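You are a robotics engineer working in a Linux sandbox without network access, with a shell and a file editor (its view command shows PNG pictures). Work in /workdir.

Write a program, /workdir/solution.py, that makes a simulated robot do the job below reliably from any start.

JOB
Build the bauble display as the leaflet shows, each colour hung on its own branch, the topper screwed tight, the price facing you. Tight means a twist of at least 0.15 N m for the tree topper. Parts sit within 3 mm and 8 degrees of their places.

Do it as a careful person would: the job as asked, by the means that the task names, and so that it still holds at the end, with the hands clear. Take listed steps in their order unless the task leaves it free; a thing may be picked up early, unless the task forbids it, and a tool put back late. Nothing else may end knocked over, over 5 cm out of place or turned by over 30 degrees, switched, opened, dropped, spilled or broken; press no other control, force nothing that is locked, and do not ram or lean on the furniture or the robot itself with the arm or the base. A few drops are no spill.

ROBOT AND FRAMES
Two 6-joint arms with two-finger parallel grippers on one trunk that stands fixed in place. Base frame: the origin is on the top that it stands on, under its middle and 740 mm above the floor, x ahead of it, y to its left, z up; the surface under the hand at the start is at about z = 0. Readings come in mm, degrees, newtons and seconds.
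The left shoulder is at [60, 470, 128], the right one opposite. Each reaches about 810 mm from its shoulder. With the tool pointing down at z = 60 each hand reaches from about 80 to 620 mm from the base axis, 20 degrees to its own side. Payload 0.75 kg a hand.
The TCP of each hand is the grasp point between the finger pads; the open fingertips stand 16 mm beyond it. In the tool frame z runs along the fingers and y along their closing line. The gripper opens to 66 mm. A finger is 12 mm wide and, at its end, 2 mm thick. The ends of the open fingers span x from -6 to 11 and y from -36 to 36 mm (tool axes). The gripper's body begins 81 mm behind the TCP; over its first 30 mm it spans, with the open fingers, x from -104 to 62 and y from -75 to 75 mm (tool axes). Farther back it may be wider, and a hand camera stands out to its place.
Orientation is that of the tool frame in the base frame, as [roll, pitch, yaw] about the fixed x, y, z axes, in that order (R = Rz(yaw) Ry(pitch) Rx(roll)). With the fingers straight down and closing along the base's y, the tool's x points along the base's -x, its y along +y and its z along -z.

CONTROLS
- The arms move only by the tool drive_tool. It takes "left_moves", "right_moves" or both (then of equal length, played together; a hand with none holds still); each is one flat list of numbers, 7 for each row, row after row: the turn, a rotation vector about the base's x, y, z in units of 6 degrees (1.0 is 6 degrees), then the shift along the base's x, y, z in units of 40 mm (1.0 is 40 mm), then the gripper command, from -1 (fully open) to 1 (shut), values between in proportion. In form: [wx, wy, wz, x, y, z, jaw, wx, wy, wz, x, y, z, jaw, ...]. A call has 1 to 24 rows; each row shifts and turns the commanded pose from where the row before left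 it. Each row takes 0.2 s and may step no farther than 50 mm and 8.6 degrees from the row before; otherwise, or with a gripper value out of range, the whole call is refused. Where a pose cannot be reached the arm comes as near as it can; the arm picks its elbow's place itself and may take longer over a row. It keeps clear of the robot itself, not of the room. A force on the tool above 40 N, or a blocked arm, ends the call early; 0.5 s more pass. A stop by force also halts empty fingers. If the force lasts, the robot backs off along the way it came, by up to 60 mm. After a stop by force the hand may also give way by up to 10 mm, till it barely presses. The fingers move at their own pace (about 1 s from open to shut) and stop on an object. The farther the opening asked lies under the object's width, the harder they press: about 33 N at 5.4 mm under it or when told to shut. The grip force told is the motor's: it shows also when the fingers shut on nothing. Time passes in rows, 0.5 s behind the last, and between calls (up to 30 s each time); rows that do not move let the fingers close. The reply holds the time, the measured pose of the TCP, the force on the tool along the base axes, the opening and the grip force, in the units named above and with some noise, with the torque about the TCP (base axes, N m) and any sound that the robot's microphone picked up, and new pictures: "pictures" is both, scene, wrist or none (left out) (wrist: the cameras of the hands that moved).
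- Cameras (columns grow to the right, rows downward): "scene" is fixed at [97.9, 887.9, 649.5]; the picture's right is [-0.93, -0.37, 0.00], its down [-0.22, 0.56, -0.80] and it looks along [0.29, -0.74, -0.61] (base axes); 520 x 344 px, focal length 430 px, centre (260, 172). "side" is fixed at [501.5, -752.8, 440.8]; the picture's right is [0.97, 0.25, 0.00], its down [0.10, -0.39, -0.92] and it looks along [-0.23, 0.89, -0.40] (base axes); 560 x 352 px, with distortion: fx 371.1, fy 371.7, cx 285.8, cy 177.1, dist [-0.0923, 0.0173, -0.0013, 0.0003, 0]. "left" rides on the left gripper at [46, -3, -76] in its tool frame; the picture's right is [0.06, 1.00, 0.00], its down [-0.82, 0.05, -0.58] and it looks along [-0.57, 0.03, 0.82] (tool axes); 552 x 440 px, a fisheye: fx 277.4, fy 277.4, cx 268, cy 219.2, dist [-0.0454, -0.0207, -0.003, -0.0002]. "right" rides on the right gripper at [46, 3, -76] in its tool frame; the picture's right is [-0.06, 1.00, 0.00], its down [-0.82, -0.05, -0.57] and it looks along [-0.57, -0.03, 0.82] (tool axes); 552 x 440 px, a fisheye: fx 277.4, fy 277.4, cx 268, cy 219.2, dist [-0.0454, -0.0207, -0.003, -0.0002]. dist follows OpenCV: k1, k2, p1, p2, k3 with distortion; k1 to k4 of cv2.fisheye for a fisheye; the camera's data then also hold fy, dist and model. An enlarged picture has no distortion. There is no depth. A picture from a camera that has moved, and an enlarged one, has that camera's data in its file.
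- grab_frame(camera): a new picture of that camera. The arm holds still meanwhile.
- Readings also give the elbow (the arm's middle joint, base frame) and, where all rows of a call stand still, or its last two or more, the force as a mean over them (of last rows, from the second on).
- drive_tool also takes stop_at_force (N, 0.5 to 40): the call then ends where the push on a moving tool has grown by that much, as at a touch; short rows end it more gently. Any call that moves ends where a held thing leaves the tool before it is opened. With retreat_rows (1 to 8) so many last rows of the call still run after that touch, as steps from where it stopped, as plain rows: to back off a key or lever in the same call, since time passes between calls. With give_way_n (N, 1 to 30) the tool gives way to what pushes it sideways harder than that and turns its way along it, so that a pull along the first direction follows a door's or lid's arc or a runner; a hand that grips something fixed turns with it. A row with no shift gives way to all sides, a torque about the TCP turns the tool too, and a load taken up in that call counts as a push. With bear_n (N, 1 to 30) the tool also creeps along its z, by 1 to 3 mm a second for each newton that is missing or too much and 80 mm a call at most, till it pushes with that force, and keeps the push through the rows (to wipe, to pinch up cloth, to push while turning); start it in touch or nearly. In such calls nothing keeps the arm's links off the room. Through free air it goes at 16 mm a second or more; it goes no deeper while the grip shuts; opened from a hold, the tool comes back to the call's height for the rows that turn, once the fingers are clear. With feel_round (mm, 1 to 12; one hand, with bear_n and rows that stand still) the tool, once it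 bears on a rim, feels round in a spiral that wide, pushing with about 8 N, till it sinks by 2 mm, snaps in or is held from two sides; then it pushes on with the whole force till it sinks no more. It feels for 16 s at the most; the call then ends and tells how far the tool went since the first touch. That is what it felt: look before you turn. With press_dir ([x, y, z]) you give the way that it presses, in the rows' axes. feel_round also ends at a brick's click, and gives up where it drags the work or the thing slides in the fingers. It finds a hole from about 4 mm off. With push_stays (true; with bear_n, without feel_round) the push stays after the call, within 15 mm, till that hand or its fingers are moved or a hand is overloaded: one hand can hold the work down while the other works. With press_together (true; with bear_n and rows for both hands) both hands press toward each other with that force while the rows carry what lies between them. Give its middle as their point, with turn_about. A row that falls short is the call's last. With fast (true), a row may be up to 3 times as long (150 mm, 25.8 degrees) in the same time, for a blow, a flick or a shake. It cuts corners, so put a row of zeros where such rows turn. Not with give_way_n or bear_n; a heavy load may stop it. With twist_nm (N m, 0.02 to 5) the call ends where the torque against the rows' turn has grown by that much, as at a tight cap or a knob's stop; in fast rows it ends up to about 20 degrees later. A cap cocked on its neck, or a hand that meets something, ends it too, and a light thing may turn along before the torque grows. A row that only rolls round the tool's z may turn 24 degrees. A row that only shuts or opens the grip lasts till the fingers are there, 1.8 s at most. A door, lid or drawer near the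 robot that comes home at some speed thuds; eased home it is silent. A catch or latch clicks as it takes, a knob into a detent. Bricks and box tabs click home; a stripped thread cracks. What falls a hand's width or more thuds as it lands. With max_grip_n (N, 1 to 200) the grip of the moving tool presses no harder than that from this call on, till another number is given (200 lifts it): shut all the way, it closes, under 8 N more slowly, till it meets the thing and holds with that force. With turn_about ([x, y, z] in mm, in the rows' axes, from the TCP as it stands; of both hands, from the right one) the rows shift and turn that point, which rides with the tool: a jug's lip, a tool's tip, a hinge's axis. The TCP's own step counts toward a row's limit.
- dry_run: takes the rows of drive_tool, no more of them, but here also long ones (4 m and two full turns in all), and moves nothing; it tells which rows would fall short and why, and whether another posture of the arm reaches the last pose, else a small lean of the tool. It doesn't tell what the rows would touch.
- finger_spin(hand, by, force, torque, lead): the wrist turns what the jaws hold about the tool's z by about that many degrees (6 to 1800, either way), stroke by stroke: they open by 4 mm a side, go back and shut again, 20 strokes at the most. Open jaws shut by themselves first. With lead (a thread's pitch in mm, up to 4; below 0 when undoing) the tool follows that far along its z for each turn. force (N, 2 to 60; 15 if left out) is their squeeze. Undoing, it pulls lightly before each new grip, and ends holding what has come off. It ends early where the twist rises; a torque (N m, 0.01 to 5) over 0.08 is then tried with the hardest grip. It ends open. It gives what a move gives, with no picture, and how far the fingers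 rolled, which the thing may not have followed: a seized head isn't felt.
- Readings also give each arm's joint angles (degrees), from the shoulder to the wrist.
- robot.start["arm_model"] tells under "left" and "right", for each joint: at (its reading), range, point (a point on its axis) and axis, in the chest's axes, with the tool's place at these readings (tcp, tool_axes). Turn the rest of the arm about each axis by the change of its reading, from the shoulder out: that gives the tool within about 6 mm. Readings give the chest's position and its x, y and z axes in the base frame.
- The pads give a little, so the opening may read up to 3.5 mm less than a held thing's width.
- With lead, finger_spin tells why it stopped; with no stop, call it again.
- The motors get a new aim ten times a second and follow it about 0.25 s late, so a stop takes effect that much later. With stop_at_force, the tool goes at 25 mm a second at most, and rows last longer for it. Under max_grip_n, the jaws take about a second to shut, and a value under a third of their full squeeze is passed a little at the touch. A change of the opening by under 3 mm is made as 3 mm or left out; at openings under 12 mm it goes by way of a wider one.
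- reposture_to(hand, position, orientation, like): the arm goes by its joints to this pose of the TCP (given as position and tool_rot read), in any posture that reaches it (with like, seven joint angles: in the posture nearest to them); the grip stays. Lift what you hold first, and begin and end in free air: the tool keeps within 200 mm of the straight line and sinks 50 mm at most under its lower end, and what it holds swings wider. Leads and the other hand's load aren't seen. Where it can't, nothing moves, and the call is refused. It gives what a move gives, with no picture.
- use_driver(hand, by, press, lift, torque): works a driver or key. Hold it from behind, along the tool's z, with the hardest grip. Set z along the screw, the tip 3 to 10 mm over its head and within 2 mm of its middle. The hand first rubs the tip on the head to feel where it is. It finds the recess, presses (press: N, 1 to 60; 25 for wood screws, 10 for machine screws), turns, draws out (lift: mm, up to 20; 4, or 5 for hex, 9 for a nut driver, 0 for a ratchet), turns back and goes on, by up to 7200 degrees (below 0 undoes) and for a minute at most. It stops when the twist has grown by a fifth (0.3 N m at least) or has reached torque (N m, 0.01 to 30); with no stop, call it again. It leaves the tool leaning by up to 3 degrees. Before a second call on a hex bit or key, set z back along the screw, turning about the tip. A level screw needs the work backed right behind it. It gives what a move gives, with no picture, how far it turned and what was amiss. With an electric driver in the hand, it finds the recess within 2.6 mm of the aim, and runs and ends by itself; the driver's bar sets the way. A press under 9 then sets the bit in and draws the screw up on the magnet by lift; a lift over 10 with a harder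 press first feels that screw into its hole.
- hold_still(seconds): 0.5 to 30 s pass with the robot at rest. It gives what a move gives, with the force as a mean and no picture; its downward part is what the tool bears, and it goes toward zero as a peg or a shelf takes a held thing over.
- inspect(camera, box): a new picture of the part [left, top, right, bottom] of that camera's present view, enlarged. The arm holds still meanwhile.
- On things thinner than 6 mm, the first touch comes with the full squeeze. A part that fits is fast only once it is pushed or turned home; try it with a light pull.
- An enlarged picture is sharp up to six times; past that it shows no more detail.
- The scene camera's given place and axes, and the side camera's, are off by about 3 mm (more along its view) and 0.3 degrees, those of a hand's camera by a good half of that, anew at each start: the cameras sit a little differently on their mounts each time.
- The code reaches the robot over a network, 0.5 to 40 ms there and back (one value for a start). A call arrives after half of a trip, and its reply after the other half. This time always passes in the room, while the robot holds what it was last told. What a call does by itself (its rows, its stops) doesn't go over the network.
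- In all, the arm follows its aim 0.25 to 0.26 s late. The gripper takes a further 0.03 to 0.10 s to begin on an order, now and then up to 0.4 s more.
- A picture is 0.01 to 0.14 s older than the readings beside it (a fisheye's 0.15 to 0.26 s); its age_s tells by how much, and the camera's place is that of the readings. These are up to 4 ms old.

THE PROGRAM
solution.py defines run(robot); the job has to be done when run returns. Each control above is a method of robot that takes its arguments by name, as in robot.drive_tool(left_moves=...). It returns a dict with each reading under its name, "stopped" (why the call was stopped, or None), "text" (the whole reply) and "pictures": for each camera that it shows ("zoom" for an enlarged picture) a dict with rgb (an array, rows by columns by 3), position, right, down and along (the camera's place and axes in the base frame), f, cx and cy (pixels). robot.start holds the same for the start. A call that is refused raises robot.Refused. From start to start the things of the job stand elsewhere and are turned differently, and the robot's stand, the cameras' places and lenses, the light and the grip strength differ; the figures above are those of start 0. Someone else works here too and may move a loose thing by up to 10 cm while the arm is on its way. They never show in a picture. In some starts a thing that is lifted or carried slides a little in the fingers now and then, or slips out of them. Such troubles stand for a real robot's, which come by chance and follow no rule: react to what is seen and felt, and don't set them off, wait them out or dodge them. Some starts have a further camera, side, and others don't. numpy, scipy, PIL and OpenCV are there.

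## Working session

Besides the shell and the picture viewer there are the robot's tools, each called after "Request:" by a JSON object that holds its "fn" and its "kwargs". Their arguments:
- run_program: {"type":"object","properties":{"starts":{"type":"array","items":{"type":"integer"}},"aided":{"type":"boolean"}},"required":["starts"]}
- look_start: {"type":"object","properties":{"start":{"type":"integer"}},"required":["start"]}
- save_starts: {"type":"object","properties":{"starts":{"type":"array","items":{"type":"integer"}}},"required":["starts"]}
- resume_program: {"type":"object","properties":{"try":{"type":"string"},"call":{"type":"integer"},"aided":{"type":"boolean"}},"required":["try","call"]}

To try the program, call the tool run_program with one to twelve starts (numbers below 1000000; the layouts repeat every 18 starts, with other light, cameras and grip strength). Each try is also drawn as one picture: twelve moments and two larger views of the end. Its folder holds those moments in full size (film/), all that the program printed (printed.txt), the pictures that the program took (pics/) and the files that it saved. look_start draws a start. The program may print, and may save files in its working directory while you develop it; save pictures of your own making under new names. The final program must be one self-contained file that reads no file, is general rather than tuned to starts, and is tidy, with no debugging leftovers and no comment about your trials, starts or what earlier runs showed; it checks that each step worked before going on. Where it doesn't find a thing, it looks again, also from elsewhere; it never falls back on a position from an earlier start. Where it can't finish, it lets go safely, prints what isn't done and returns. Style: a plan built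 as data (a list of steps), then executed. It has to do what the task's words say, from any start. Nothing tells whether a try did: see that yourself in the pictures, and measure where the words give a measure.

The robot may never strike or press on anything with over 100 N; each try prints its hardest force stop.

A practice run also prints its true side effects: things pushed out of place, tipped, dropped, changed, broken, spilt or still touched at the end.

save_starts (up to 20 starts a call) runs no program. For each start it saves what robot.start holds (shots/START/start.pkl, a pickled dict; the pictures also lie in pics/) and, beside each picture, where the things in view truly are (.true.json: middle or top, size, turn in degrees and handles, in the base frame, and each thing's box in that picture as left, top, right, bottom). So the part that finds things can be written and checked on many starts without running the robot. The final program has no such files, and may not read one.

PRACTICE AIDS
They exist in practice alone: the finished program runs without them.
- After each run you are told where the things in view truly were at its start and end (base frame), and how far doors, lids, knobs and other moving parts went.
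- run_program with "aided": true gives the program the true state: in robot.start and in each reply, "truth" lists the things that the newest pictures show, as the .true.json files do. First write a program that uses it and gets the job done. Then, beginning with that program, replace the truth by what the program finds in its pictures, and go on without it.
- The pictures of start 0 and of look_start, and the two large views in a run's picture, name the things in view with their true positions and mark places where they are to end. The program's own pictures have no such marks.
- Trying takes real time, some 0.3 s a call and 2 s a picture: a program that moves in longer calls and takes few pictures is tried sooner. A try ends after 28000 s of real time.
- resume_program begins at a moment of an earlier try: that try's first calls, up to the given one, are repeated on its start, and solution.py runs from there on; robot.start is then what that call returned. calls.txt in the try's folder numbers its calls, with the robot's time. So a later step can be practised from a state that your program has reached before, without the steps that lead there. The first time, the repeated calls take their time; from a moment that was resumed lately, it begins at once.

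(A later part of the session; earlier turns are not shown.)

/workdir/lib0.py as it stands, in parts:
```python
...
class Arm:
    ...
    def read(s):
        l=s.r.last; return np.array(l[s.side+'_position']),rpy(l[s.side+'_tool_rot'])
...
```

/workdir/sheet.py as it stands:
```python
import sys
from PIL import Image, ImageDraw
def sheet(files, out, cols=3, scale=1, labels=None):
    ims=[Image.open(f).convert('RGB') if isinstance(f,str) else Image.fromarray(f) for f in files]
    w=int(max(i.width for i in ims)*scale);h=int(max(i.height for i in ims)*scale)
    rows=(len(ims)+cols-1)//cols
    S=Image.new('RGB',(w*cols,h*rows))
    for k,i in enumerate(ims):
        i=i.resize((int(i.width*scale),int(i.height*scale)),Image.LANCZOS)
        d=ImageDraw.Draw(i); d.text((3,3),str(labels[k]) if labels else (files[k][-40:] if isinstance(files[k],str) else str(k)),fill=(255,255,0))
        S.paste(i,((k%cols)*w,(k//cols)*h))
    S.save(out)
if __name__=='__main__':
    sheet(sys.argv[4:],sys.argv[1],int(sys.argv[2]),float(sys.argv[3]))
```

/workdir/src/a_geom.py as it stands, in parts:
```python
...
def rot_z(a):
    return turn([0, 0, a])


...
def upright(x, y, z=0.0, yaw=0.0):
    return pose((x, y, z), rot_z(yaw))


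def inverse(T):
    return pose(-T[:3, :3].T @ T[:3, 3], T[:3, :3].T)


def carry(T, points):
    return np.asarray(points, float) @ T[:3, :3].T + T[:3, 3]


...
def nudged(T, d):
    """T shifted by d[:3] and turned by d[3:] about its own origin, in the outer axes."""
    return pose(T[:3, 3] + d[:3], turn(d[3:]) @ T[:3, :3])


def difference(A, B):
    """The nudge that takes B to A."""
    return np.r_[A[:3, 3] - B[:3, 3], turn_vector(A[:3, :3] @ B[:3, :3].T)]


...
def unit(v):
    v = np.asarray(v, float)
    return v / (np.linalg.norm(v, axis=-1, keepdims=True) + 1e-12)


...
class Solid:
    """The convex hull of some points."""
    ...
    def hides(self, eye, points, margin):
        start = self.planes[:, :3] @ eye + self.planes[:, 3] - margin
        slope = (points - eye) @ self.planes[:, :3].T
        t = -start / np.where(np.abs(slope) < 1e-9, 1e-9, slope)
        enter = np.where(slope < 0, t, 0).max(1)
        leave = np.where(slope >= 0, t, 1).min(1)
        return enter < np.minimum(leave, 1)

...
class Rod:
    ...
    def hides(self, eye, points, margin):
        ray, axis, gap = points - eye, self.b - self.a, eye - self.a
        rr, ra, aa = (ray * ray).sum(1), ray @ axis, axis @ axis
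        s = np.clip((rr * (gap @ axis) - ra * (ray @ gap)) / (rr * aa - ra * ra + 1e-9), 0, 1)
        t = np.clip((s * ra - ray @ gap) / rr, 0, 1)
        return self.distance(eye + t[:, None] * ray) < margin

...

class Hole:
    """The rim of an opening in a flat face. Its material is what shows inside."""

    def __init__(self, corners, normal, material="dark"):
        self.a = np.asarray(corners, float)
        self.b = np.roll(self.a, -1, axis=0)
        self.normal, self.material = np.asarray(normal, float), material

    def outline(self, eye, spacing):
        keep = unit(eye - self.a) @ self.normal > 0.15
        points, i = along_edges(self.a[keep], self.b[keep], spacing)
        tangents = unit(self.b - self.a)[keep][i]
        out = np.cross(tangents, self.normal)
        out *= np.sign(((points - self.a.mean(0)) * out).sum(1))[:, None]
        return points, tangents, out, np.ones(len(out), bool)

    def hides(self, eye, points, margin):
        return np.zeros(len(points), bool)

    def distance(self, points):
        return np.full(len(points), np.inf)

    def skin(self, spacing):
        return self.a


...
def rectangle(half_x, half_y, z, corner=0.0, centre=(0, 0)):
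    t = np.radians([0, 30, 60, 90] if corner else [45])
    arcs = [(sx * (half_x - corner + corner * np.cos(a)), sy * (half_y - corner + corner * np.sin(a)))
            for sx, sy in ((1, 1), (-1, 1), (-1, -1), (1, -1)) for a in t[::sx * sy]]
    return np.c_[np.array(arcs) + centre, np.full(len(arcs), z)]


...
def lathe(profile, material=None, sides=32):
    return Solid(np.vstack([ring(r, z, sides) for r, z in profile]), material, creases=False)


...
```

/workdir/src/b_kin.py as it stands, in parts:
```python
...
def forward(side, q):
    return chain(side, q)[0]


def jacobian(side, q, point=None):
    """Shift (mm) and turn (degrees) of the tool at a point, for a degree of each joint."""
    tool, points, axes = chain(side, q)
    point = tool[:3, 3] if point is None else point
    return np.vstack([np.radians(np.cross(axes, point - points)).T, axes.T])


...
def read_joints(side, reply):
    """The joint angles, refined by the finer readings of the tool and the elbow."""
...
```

```bash
cd /workdir; cat > src/c_vision.py <<'E'
# ---------------------------------------------------------------- pictures

def ramp(x, zero, one):
    return np.clip((x - zero) / (one - zero), 0, 1)


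# How much a pixel looks like each material, from its redness u, blueness v and lightness l,
# all as logarithms and measured against the table top.
MATERIALS = {
    "brass": lambda u, v, l: ramp(v, -0.27, -0.5) * ramp(u, -0.05, 0.08) * ramp(u, 0.9, 0.7),
    "green": lambda u, v, l: ramp(u, -0.05, -0.25) * ramp(v, 0.1, -0.03),
    "brown": lambda u, v, l: ramp(u, 0.04, 0.16) * ramp(u, 0.85, 0.7) * ramp(v, -0.5, -0.35) * ramp(v, 0.1, 0.0) * ramp(l, -0.1, -0.4),
    "wood": lambda u, v, l: ramp(u, 0.03, 0.09) * ramp(u, 0.45, 0.3) * ramp(v, -0.06, -0.15) * ramp(v, -0.55, -0.4) * ramp(l, -0.7, -0.3),
    "marble": lambda u, v, l: ramp(l + 3 * v, 0.0, 0.35) * ramp(np.abs(u), 0.1, 0.05),
    "red": lambda u, v, l: ramp(u, 0.45, 0.75) * ramp(v - 0.2 * u, 0.08, -0.04),
    "pink": lambda u, v, l: ramp(u, 0.2, 0.4) * ramp(v - 0.2 * u, -0.04, 0.08),
    "blue": lambda u, v, l: ramp(u, -0.05, -0.25) * ramp(v, 0.05, 0.2),
    "dark": lambda u, v, l: ramp(l, 0.2, -2.0),
}


def table_tint(rgb):
    """The colour of the table and the wall, which fill most of a wide picture."""
    c = rgb[::3, ::3].reshape(-1, 3) + 1.0
    u, v = np.log(c[:, 0] / c[:, 1]), np.log(c[:, 2] / c[:, 1])
    plain = (c[:, 1] > 60) & (np.abs(u) < 0.3) & (v > -0.45) & (v < 0.1)
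    return np.exp([np.median(u[plain]), 0, np.median(v[plain])])


def sample(image, uv):
    xy = np.ascontiguousarray(uv, np.float32).reshape(-1, uv.shape[-2], 2)
    out = cv2.remap(image, xy, None, cv2.INTER_LINEAR, borderMode=cv2.BORDER_REPLICATE)
    return out.reshape(uv.shape[:-1] + image.shape[2:])


class Picture:
    def __init__(self, data, tint):
        self.f, self.centre = data["f"], np.array([data["cx"], data["cy"]]) - 0.5
        self.dist = data["dist"] if data.get("model") == "fisheye" else None
        self.colour = cv2.GaussianBlur(data["rgb"].astype(np.float32), (0, 0), 0.7) / tint.astype(np.float32)
        self.size = np.array(self.colour.shape[1::-1])
        logs = np.log(self.colour + 6)
        u, v, green = logs[..., 0] - logs[..., 1], logs[..., 2] - logs[..., 1], logs[..., 1]
        plain = (np.abs(u) < 0.04) & (np.abs(v) < 0.04) & (green > np.log(70))
        level = np.median(green[plain]) if plain.mean() > 0.05 else np.log(140)
        self.features, self.maps = (u, v, green - level), {}

    def material(self, name):
        if name not in self.maps:
            self.maps[name] = MATERIALS[name](*self.features).astype(np.float32)
        return self.maps[name]

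    def bent(self, angle):
        return angle * (1 + sum(k * angle ** (2 * i + 2) for i, k in enumerate(self.dist)))

    def project(self, points):
        """Pixels of points given in the camera's frame."""
        if self.dist is None:
            return self.centre + self.f * points[:, :2] / np.maximum(points[:, 2:], 1e-3)
        r = np.linalg.norm(points[:, :2], axis=1, keepdims=True) + 1e-9
        return self.centre + self.f * points[:, :2] / r * self.bent(np.minimum(np.arctan2(r, points[:, 2:]), 1.3))

    def rays(self, uv):
        xy = (np.atleast_2d(uv) - self.centre) / self.f
        if self.dist is not None:
            r, angles = np.linalg.norm(xy, axis=1, keepdims=True) + 1e-9, np.linspace(0, 1.3, 200)
            xy = xy / r * np.tan(np.interp(r, self.bent(angles), angles))
        return unit(np.c_[xy, np.ones(len(xy))])

    def shows(self, points, border=4):
        uv = self.project(points)
        return (unit(points)[:, 2] > 0.5) & np.all((uv > border) & (uv < self.size - 1 - border), axis=1)


# ---------------------------------------------------------------- fitting shapes to pictures

class Outline:
    """Points on the edges of a body that a picture should show."""

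    def __init__(self, picture, shapes, place, others, gap=4.0):
        eye = inverse(place)[:3, 3]
        parts, names = [], []
        for shape in shapes:
            if shape.material is None:
                continue
            spacing = max(0.15, gap * np.linalg.norm(shape.a.reshape(-1, 3).mean(0) - eye) / picture.f)
            points, tangents, out, rim = shape.outline(eye, spacing)
            seen = carry(place, points)
            keep = picture.shows(seen)
            for other in shapes:
                if other is not shape and keep.any():
                    keep[keep] = ~other.hides(eye, points[keep], -0.05)
            for other_shapes, other_place, margin in others:
                back = inverse(other_place)
                for other in other_shapes:
                    if keep.any():
                        keep[keep] = ~other.hides(back[:3, 3], carry(back, seen[keep]), margin)
            parts.append(np.c_[points, tangents, out, rim][keep])
            names += [shape.material] * int(keep.sum())
        table = np.vstack(parts)
        self.picture, self.points, self.rim = picture, table[:, :3], table[:, 9] > 0
        self.names = np.array(names)
        self.uv = self.pixels(place)
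        along = unit(self.pixels(place, 0.05 * table[:, 3:6]) - self.uv)
        self.normals = along[:, ::-1] * [1, -1]
        self.normals *= np.where(((self.pixels(place, 0.05 * table[:, 6:9]) - self.uv) * self.normals).sum(1) < 0, -1, 1)[:, None]

    def pixels(self, place, offset=0.0):
        return self.picture.project(carry(place, self.points + offset))

    def edges(self, reach):
        """For each point the offset of the likeliest edge along its normal, and a weight."""
        steps = np.arange(-reach - 3, reach + 3.1, 0.5)
        uv = self.uv[:, None] + steps[:, None] * self.normals[:, None]
        side = self.normals[:, None, ::-1] * [1.2, -1.2]
        colour = sum(sample(self.picture.colour, uv + k * side) for k in (-1, 0, 1)) / 3
        slope = np.linalg.norm(colour[:, 2:] - colour[:, :-2], axis=2)[:, 4:-4]
        level = colour[:, 5:-5].mean(2)
        peak = (slope[:, 1:-1] >= slope[:, :-2]) & (slope[:, 1:-1] > slope[:, 2:])
        trust = ramp(slope / (level + 25), 0.015, 0.09)[:, 1:-1] * peak
        for name in set(self.names):
            rows = self.names == name
            m = sample(self.picture.material(name), uv[rows])
            inner, outer = m[:, 2:-10], m[:, 10:-2]
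            if name == "dark":
                trust[rows] *= ramp(inner - outer, 0.0, 0.1)
            elif name != "marble":
                trust[rows] *= np.where(self.rim[rows, None], 0.15 * inner + 0.85 * ramp(inner - outer, 0, 0.4), np.minimum(inner, outer))
        offsets = steps[6:-6]
        score = trust * np.exp(-0.8 * (offsets / reach) ** 2) * (slope[:, 1:-1] / (slope.max(1, keepdims=True) + 1e-6)) ** 0.3
        rows, best = np.arange(len(score)), score.argmax(1)
        a, b, c = slope[rows, best], slope[rows, best + 1], slope[rows, best + 2]
        return offsets[best] + 0.25 * np.clip((c - a) / (2 * b - a - c + 1e-6), -1, 1), trust[rows, best]

    def slide(self, reach, turns=(0,)):
        """The shift and turn in the picture that best lays the outline on its materials."""
        blur = max(1.5, reach / 16)
        grid = np.array(list(product(np.arange(-reach, reach + 1, blur), repeat=2)))
        chosen = np.flatnonzero(self.rim)[::max(1, int(self.rim.sum()) // 150)]
        middle, best = self.uv.mean(0), (-np.inf, self.uv)
        slopes = {}
        for name in set(self.names[chosen]):
            smooth = cv2.GaussianBlur(self.picture.material(name), (0, 0), blur)
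            slopes[name] = np.dstack(np.gradient(smooth)[::-1])
        for angle in turns:
            R = rot_z(angle)[:2, :2]
            uv, score = middle + (self.uv - middle) @ R.T, np.zeros(len(grid))
            for name, slope in slopes.items():
                rows = chosen[self.names[chosen] == name]
                score -= (sample(slope, uv[rows] + grid[:, None]) * (self.normals[rows] @ R.T)).sum((1, 2))
            score *= 1 - 0.15 * (grid ** 2).sum(1) / reach ** 2
            if score.max() > best[0]:
                best = (score.max(), uv + grid[score.argmax()])
        return best[1]


class Fit:
    """Finds the numbers x for which layout(x) explains some pictures.

    layout(x) lists, for each picture, (picture, targets, cover): targets are (shapes, place) pairs to
    be matched, cover are (shapes, place, margin) that may hide them; a place is in the camera's frame.
    """

    def __init__(self, layout, spread, slide=0, turns=(0,), reaches=(10, 6, 4, 2.5, 2)):
        spread = np.asarray(spread, float)
        self.layout, self.prior = layout, np.linalg.inv(spread) if spread.ndim == 2 else np.diag(spread ** -2.0)
        self.x, self.information = np.zeros(len(spread)), self.prior
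        self.support, self.counts = [], []
        if slide:
            outlines, slopes = self.linear()
            for outline, J in zip(outlines, slopes):
                if outline.rim.sum() > 10:
                    moved = (outline.slide(slide, turns) - outline.uv).ravel()
                    A, w = J.reshape(-1, len(self.x)), 3.0 / len(J)
                    self.information = self.information + w * A.T @ A
                    self.x = self.x + np.linalg.solve(self.information, w * A.T @ (moved - A @ self.x))
        for reach in reaches:
            self.refine(reach)

    def places(self, x):
        return [place for _, targets, _ in self.layout(x) for _, place in targets]

    def linear(self):
        outlines = [Outline(picture, shapes, place, [(s, p, 0.3) for k, (s, p) in enumerate(targets) if k != i] + list(cover))
                    for picture, targets, cover in self.layout(self.x) for i, (shapes, place) in enumerate(targets)]
        varied = [self.places(self.x + 0.01 * e) for e in np.eye(len(self.x))]
        return outlines, [np.stack([o.pixels(v[k]) - o.uv for v in varied], axis=2) / 0.01 for k, o in enumerate(outlines)]

    def refine(self, reach):
        self.outlines, slopes = self.linear()
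        self.counts = [len(o.uv) for o in self.outlines]
        self.support = [0.0] * len(self.counts)
        if not sum(self.counts):
            return
        A = np.vstack([np.einsum("nk,nkx->nx", o.normals, J) for o, J in zip(self.outlines, slopes)])
        offsets, trust = np.hstack([o.edges(reach) for o in self.outlines if len(o.uv)])
        step = np.zeros(len(self.x))
        for scale in np.geomspace(reach, max(0.5, reach / 5), 6):
            w = trust / (1 + ((offsets - A @ step) / scale) ** 2) ** 2 / max(1.5, reach / 2) ** 2
            self.information = self.prior + (A.T * w) @ A
            step = np.linalg.solve(self.information, (A.T * w) @ offsets - self.prior @ self.x)
        self.x = self.x + step
        self.misses = offsets - A @ step
        self.found = (np.abs(self.misses) < 1.0) & (trust > 0.25)
        self.support = [part.mean() if len(part) else 0.0 for part in np.split(self.found, np.cumsum(self.counts)[:-1])]

    def doubt(self):
        return np.sqrt(np.diag(np.linalg.inv(self.information)))

E
cat > dev.py <<'E'
import pickle,glob,os,sys
import numpy as np
np.set_printoptions(precision=2,suppress=True,linewidth=170)
def load(*names):
    g=sys._getframe(1).f_globals
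    for n in ('_head',)+names: 
        f=glob.glob(f'/workdir/src/{n}*.py')[0]; exec(compile(open(f).read(),f,'exec'),g)
def log(run): return pickle.load(open(glob.glob(f'/workdir/runs/{run}*/log.pkl')[0],'rb'))
def draw(fit,k=0,scale=1,gain=1.2):
    import cv2
    pics=[]
    for o in fit.outlines:
        if not any(o.picture is p for p in pics): pics.append(o.picture)
    pic=pics[k]; im=cv2.resize(np.clip(pic.colour*gain,0,255).astype(np.uint8),None,fx=scale,fy=scale,interpolation=cv2.INTER_CUBIC)
    P=fit.places(fit.x); i=0
    for o,pl in zip(fit.outlines,P):
        n=len(o.uv)
        if o.picture is pic:
            for (u,v),f in zip(o.pixels(pl),fit.found[i:i+n]): cv2.circle(im,(int(((u+.5)*scale-.5)*16),int(((v+.5)*scale-.5)*16)),14,(0,255,255) if f else (255,0,255),-1,cv2.LINE_AA,4)
        i+=n
    return im
def campose(p):
    from scipy.spatial.transform import Rotation
    T=np.eye(4); T[:3,3]=p['position']; T[:3,:3]=Rotation.from_matrix(np.array([p['right'],p['down'],p['along']]).T).as_matrix(); return T
E
cat > t1.py <<'E'
from dev import *
load('a_','b_','c_')
from sheet import sheet
import time
def base_shapes(g=np.zeros(8)):
    H=30+g[0]; w=4+g[1]; sh=266+g[2]
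    return [Solid(np.vstack([rectangle(65,65,0,4),rectangle(65,65,H,4)]),'marble'),
      Solid(np.vstack([rectangle(w,w,H),rectangle(w,w,sh),rectangle(3,3,269)]),'brass',creases=False),
      lathe([(2.9,269),(2.9,282),(2.2,283)],'brass',16),
      Hole(rectangle(15.3+g[3],2.2+g[4],H,centre=(0,-48+g[5])),(0,0,1))]
BASE=base_shapes()
def finger(s,w=66):
    return Solid([(x,s*(w/2+y),z) for x,y,z in [(-6,0,16),(6,0,16),(-6,3,16),(6,3,16),(-29,4,-57),(32,4,-48),(-29,25,-57),(32,25,-48),(-20,25,-80),(20,25,-80),(-20,4,-80),(20,4,-80)]])
FING=[finger(1),finger(-1)]
def views(run):
    L=log(run); b=[t for t in L[0][2]['truth'] if t['name']=='marble base'][0]; B=upright(*b['centre'][:2],0,b['yaw'])
    tint={s:table_tint(L[0][2]['pictures'][s]['rgb']) for s in ('left','right')}
    last=L[0][2]; prev=last
    for i,(n,k,r) in enumerate(L):
        if 'left_position' in r: prev=last; last=r
        if n=='inspect':
            s=k['camera']; z=r['pictures']['zoom']; yield i,s,Picture(z,tint[s]),campose(z),read_joints(s,last),read_joints(s,prev),B
if __name__=='__main__':
  for run in sys.argv[1:]:
    out=[];ims=[]
    for i,s,pic,C,q,qp,B in views(run):
        t=time.time(); T=forward(s,q); mount=inverse(T)@C
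        def layout(x): return [(pic,[(BASE,inverse(nudged(T,x)@mount)@B)],[(FING,inverse(mount),2)])]
        f=Fit(layout,[15]*3+[4]*3,slide=60,turns=(-6,-3,0,3,6),reaches=(14,10,6,4,2.5,2))
        out.append((i,s,q,qp,mount,nudged(T,f.x),f.information,f.support[0],B)); ims.append(draw(f))
        if len(out)%4==0: print(i,s,f.x,f.doubt(),round(f.support[0],2),round(time.time()-t,2))
    pickle.dump(out,open(f'cal_{run}.pkl','wb'))
    sheet([ims[i] for i in (0,7,20,31,45,60)],'v/a.png',3)
E
python3 t1.py 006_start0
```

```text
11 left [-4.39 -7.88  2.75 -4.03 -2.37 -0.46] [3.25 3.56 2.05 0.7  0.73 0.36] 0.5 0.05
21 left [ 6.33 -9.51 13.59 -2.6  -1.04  0.22] [2.85 0.97 0.42 0.09 0.44 0.24] 0.69 0.05
31 left [ -3.46  -1.51 -10.91   6.17  -0.8    0.31] [1.13 0.72 1.14 0.2  0.07 0.26] 0.85 0.05
39 left [ 5.36 -6.85  0.5   1.45 -4.9   0.8 ] [0.62 0.71 0.36 0.12 0.09 0.17] 0.84 0.05
49 left [  0.77 -14.07   6.47  -3.12  -3.78  -0.55] [1.06 1.04 1.11 0.07 0.23 0.23] 0.86 0.05
59 left [ 0.25  5.17 -3.9   5.25 -2.17  0.7 ] [1.44 1.   1.45 0.24 0.13 0.34] 0.87 0.05
67 left [ 2.75 -7.3   0.77  0.72 -4.87  1.26] [0.69 0.4  0.46 0.06 0.1  0.16] 0.8 0.05
77 left [ 5.89 -2.2   1.33  3.03 -4.69  0.36] [0.95 1.08 0.66 0.2  0.09 0.23] 0.86 0.05
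87 left [ 4.83  0.32  2.17  3.89 -3.83  0.73] [0.95 1.   0.91 0.22 0.1  0.23] 0.86 0.05
97 right [-0.85 -4.28  1.81 -0.09  0.34  2.6 ] [1.32 0.92 1.25 0.19 0.07 0.21] 0.91 0.05
107 right [ 2.23 -5.37  4.56 -2.49  1.09  1.79] [1.69 1.42 1.4  0.29 0.14 0.4 ] 0.89 0.05
115 right [-1.6  -1.98  0.95 -0.82  0.87  2.28] [1.48 0.8  1.43 0.21 0.07 0.24] 0.89 0.05
125 right [ 0.04 -4.47 -0.9  -1.15  0.62  2.31] [0.99 1.06 1.53 0.24 0.06 0.21] 0.82 0.05
135 right [ 1.34 -5.89  2.12 -2.28  0.8   1.78] [1.89 1.11 1.63 0.24 0.12 0.38] 0.83 0.05
143 right [ 2.82 -4.51  1.45 -2.81  0.85  1.38] [1.1  1.07 1.32 0.3  0.12 0.28] 0.84 0.05
153 right [-0.53 -3.    3.27  0.42  0.51  2.55] [1.42 0.69 1.23 0.17 0.06 0.23] 0.85 0.05
163 right [-1.58 -2.04  0.99 -0.84  0.87  2.29] [1.46 0.74 1.35 0.2  0.07 0.24] 0.86 0.05
171 right [-1.1  -1.96  1.49 -0.83  1.03  2.37] [2.29 0.86 1.66 0.25 0.08 0.39] 0.87 0.05
181 right [ 1.88 -5.31 -0.57 -2.16  0.99  2.03] [0.88 1.33 0.84 0.31 0.07 0.29] 0.81 0.05
```

View /workdir/v/a.png

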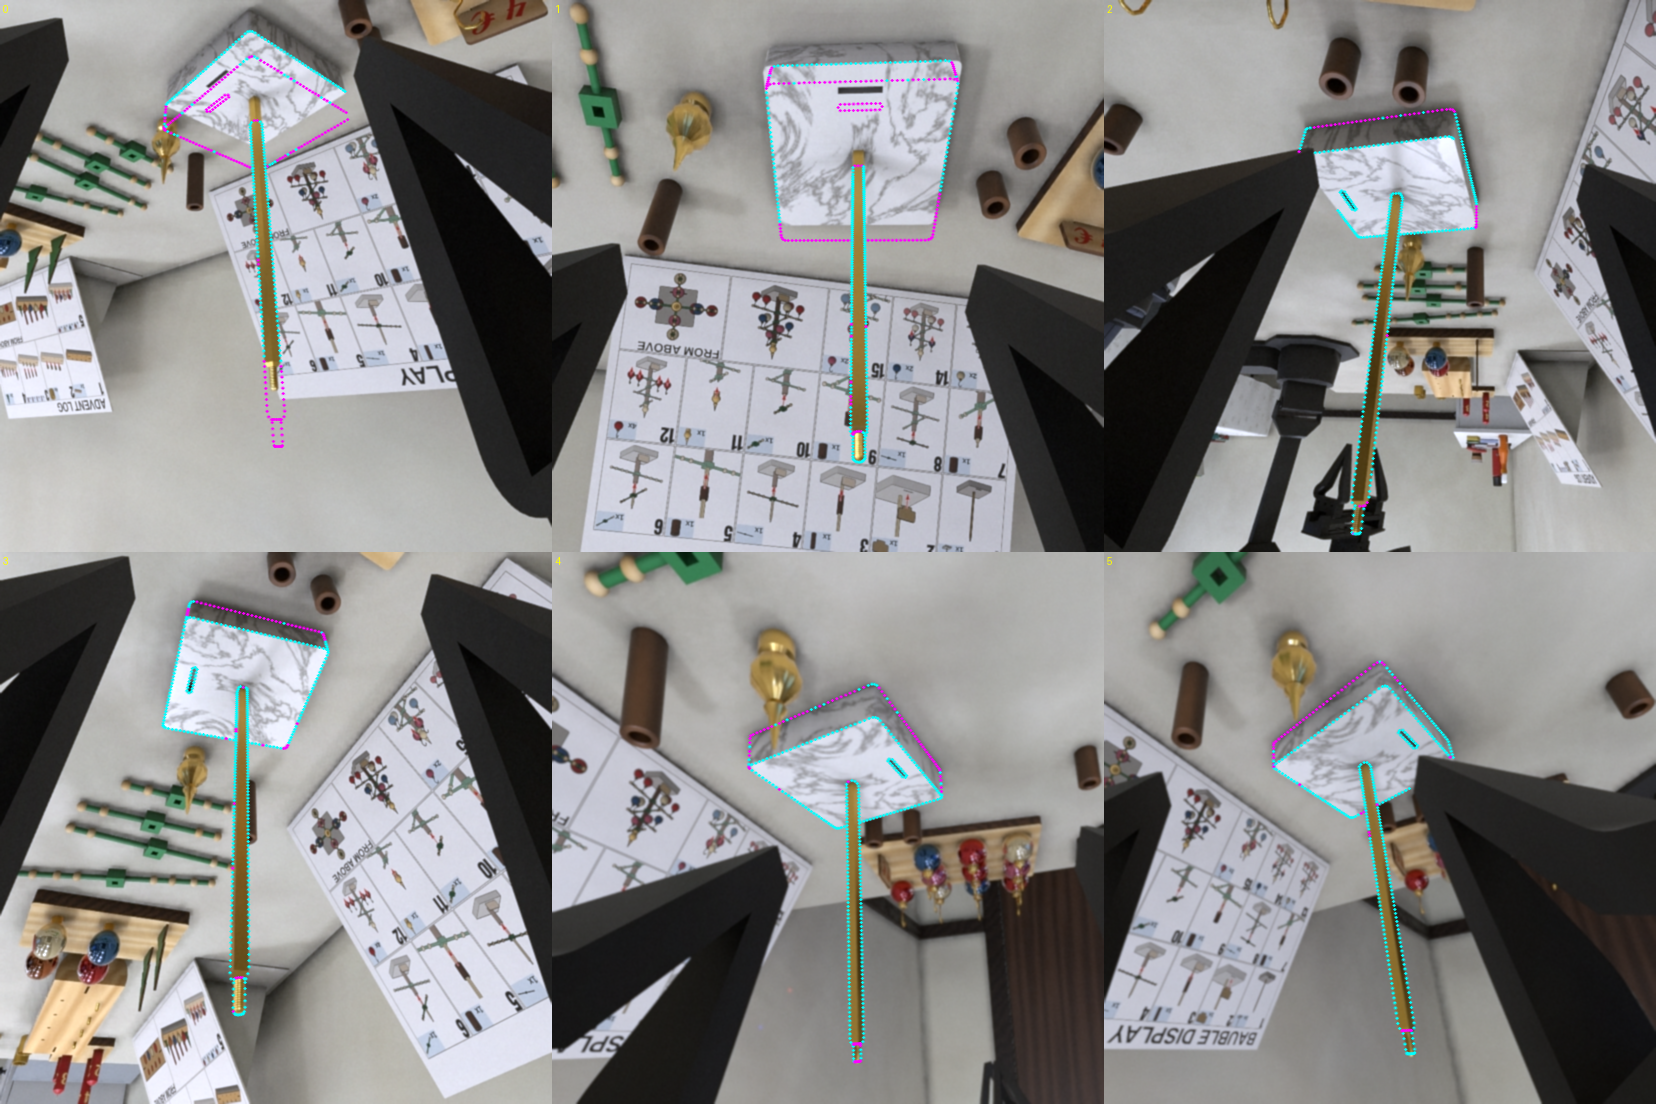

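```bash
cd /workdir; python3 - <<'E'
import re
s=open('src/a_geom.py').read()
s=s.replace('''class Hole:
    """The rim of an opening in a flat face. Its material is what shows inside."""
''','''class Face:
    """The rim of a flat patch or an opening. Its material is what shows inside."""
''')
open('src/a_geom.py','w').write(s)
s=open('src/c_vision.py').read()
s=s.replace('''            if name == "dark":
                trust[rows] *= ramp(inner - outer, 0.0, 0.1)
            elif name != "marble":''','''            if name in ("dark", "marble"):
                trust[rows] *= ramp(inner - outer, 0.0, 0.1)
            else:''')
s=s.replace('''ramp(l + 3 * v, 0.0, 0.35)''','''ramp(l + 3 * v, -0.2, 0.5)''')
open('src/c_vision.py','w').write(s)
s=open('t1.py').read()
s=s.replace("rectangle(65,65,H,4)]),'marble'),","rectangle(65,65,H-.1,4)])),Face(rectangle(65,65,H,4),(0,0,1),'marble'),").replace('Hole(','Face(')
s=s.replace("        if len(out)%4==0: print","        if f.support[0]<0.8: print")
open('t1.py','w').write(s)
E
python3 t1.py 006_start0 006_start5 006_start13
cat > t2.py <<'E'
from dev import *
load('a_','b_')
for run in ('006_start0','006_start5','006_start13'):
    D=pickle.load(open(f'cal_{run}.pkl','rb'))
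    for side in ('left','right'):
        E=[]
        for i,s,q,qp,mount,T,info,sup,B in D:
            if s!=side or sup<0.8: continue
            d=difference(T,forward(s,q)); J=jacobian(s,q); dq=np.linalg.solve(J.T@info@J+np.eye(6)/25,J.T@info@d); E.append(dq)
            if run=='006_start0' and side=='left': print(i,q.round(0),np.sign(q-qp).astype(int),dq)
        print(run,side,len(E),np.mean(E,0),np.std(E,0))
E
python3 t2.py
```

```text
70 left [ 3.87 -8.06 -0.54  0.79 -4.81  1.12] [0.52 0.31 0.36 0.05 0.09 0.14] 0.78 0.05
61 left [ 0.17  0.23  3.71 -0.94 -0.58  2.77] [1.17 0.89 1.47 0.21 0.08 0.25] 0.78 0.04
19 left [ 0.61 -3.88  0.99  0.11 -0.9  -0.54] [0.34 0.86 0.4  0.15 0.04 0.15] 0.74 0.05
95 right [ 0.48 -4.63  3.35  0.89  1.28 -0.79] [1.93 0.85 1.52 0.21 0.08 0.29] 0.79 0.05
143 right [-1.01 -2.98  4.52  0.84  1.09 -0.58] [2.59 1.39 2.05 0.24 0.09 0.34] 0.8 0.04
146 right [-0.96 -2.95  4.57  0.84  1.08 -0.6 ] [2.62 1.35 2.04 0.25 0.08 0.34] 0.79 0.04
181 right [-1.4  -4.25  1.91  0.26  1.57 -0.56] [1.03 1.11 1.37 0.3  0.08 0.28] 0.78 0.04
5 [-67. -47. 124.   5.  88. -20.] [-1 -1  1 -1 -1  1] [-4.07  0.71 -1.83  4.12 -1.45 -3.4 ]
7 [-76.   3.  77.  15.  97. -73.] [-1  1 -1  1  1 -1] [-2.37  0.07 -0.47  3.65 -2.5  -1.91]
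9 [ -63.   29.   41.    1.  110. -106.] [ 1  1 -1 -1  1 -1] [-2.3  -1.34  2.26  3.7  -4.1  -2.06]
11 [-72.  32.  37.  17. 111. -88.] [-1  1 -1  1  1  1] [-2.18 -0.73  0.98  3.45 -3.22 -2.16]
14 [-71.  34.  36.  17. 112. -88.] [-1 -1  1 -1 -1 -1] [-2.21 -0.73  0.94  3.48 -3.2  -2.19]
17 [-72.  33.  36.  17. 112. -88.] [ 1  1 -1  1  1  1] [-2.22 -0.8   1.12  3.51 -3.26 -2.23]
19 [-69.  -9.  87.  -0. 103. -43.] [ 1 -1  1 -1 -1  1] [-2.47  0.32 -0.71  3.72 -2.58 -2.17]
21 [-73.   3.  67.  15. 105. -70.] [-1  1 -1  1  1 -1] [-2.24  0.07 -0.46  3.61 -2.46 -1.93]
23 [-32.  -9.  95. -11.  85.  41.] [ 1 -1  1 -1 -1  1] [-3.21 -0.53  0.3   4.97 -3.04 -2.62]
25 [ 11.   7.  93. -44.  93. 105.] [ 1  1 -1 -1  1  1] [-2.32 -1.92  1.85  5.38 -3.91 -1.28]
28 [ 11.   9.  92. -44.  93. 106.] [-1 -1  1 -1 -1 -1] [-2.19 -1.85  1.87  5.18 -3.8  -1.17]
31 [ 11.   7.  93. -44.  93. 105.] [ 1  1 -1  1  1  1] [-2.19 -1.86  1.84  5.17 -3.83 -1.23]
33 [-11. -24.  94.  -1. 113.  81.] [-1 -1  1  1  1 -1] [-4.04 -0.95  0.32  4.91 -2.56 -3.41]
35 [ -4. -50. 111. -19.  95.  32.] [ 1 -1  1 -1 -1 -1] [-5.3  -0.95 -0.49  6.11 -3.19 -4.23]
37 [-20. -38. 103.  -1. 115.  55.] [-1  1 -1  1  1  1] [-4.95 -0.45 -0.55  4.77 -2.15 -4.31]
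39 [-41.  -4.  77.  -1. 108.  15.] [-1  1 -1  1 -1 -1] [-2.97 -0.12  0.07  4.53 -2.76 -2.39]
42 [-40.  -2.  75.  -1. 108.  15.] [-1 -1  1 -1 -1 -1] [-3.   -0.14  0.07  4.53 -2.74 -2.45]
45 [-41.  -4.  76.  -1. 107.  15.] [ 1  1 -1  1  1  1] [-2.95 -0.16  0.15  4.45 -2.81 -2.39]
47 [-22.  18.  44.  -0. 120. 120.] [ 1  1 -1  1  1  1] [-3.17 -2.3   3.66  5.07 -4.59 -2.21]
49 [-86. -19. 100.  15.  98. -84.] [-1 -1  1  1 -1 -1] [-2.68  0.44 -0.94  3.52 -2.38 -2.25]
51 [  0.   8.  88. -30.  89.  98.] [ 1  1 -1 -1 -1  1] [-2.51 -1.86  1.93  5.19 -3.87 -1.69]
53 [  1. -34. 127. -31.  85.  85.] [ 1 -1  1 -1 -1 -1] [-3.26 -1.66  0.26  5.2  -2.95 -3.04]
56 [  1. -35. 128. -30.  85.  85.] [-1 -1  1 -1 -1 -1] [-3.31 -1.67  0.1   5.24 -2.88 -3.21]
59 [  1. -36. 129. -31.  85.  85.] [ 1  1 -1  1  1  1] [-3.34 -1.56  0.22  5.11 -3.02 -3.1 ]
61 [ 15. -39. 121. -31.  97.  81.] [ 1 -1 -1 -1  1 -1] [-3.3  -1.69  0.01  5.29 -2.83 -3.08]
63 [ -6.  11.  66. -31. 112. 100.] [-1  1 -1  1  1  1] [-2.85 -1.98  2.08  5.38 -3.96 -1.66]
65 [ 40. -66. 149. -46. 105.  93.] [ 1 -1  1 -1 -1 -1] [ 0.75 -2.22 -0.99  5.34  0.48 -1.25]
67 [-46.   4.  64.  -1. 112. -20.] [-1  1 -1  1  1 -1] [-2.58 -0.34  0.46  4.24 -2.93 -2.13]
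73 [-46.   4.  64.  -1. 112. -21.] [ 1  1 -1  1  1  1] [-2.64 -0.34  0.6   4.2  -3.08 -2.27]
75 [-24. -28.  97.  -5.  97.  17.] [ 1 -1  1 -1 -1  1] [-4.05 -0.59 -0.17  5.3  -2.49 -3.31]
77 [-25. -17.  97.  -1. 101.  43.] [-1  1 -1  1  1  1] [-3.67 -0.49 -0.2   4.92 -2.23 -3.03]
79 [  5. -36. 107. -31. 104.  74.] [ 1 -1  1 -1  1  1] [-4.02 -1.27 -0.07  5.41 -3.32 -3.41]
81 [-16. -26. 107. -14.  90.  55.] [-1  1 -1  1 -1 -1] [-3.53 -0.96  0.31  5.07 -2.93 -3.01]
84 [-16. -25. 107. -13.  91.  55.] [-1 -1  1 -1 -1 -1] [-3.68 -0.95  0.19  5.16 -2.86 -3.15]
87 [-16. -26. 108. -13.  90.  55.] [ 1  1 -1  1  1  1] [-3.62 -1.02  0.37  5.11 -2.99 -3.08]
89 [-28.  -5.  76.  -1. 110.  65.] [-1  1 -1  1  1  1] [-3.28 -0.96  1.01  4.66 -3.31 -2.71]
91 [ 61. -76. 150. -32. 113.  94.] [ 1 -1  1 -1  1  1] [-2.09 -2.09 -1.06  5.31  1.1  -1.82]
006_start0 left 37 [-2.97 -0.94  0.41  4.7  -2.83 -2.51] [0.99 0.79 1.09 0.7  1.06 0.77]
006_start0 right 38 [-0.49  1.   -2.02  0.19  3.34 -1.68] [0.19 0.34 0.57 0.15 0.55 0.36]
006_start5 left 37 [ 0.06 -0.69  0.55 -1.3  -1.09 -1.79] [0.34 0.57 0.92 0.41 0.55 0.34]
006_start5 right 38 [ 0.44 -0.11 -0.31 -0.62  0.02  0.31] [0.25 0.29 0.63 0.18 0.58 0.28]
006_start13 left 37 [-0.64  0.01 -0.47  0.42 -0.24  0.13] [0.3  0.38 0.68 0.18 0.45 0.25]
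006_start13 right 34 [-0.96 -0.35 -0.33  1.18  1.75  0.45] [0.67 0.33 0.49 0.29 0.67 0.22]
```

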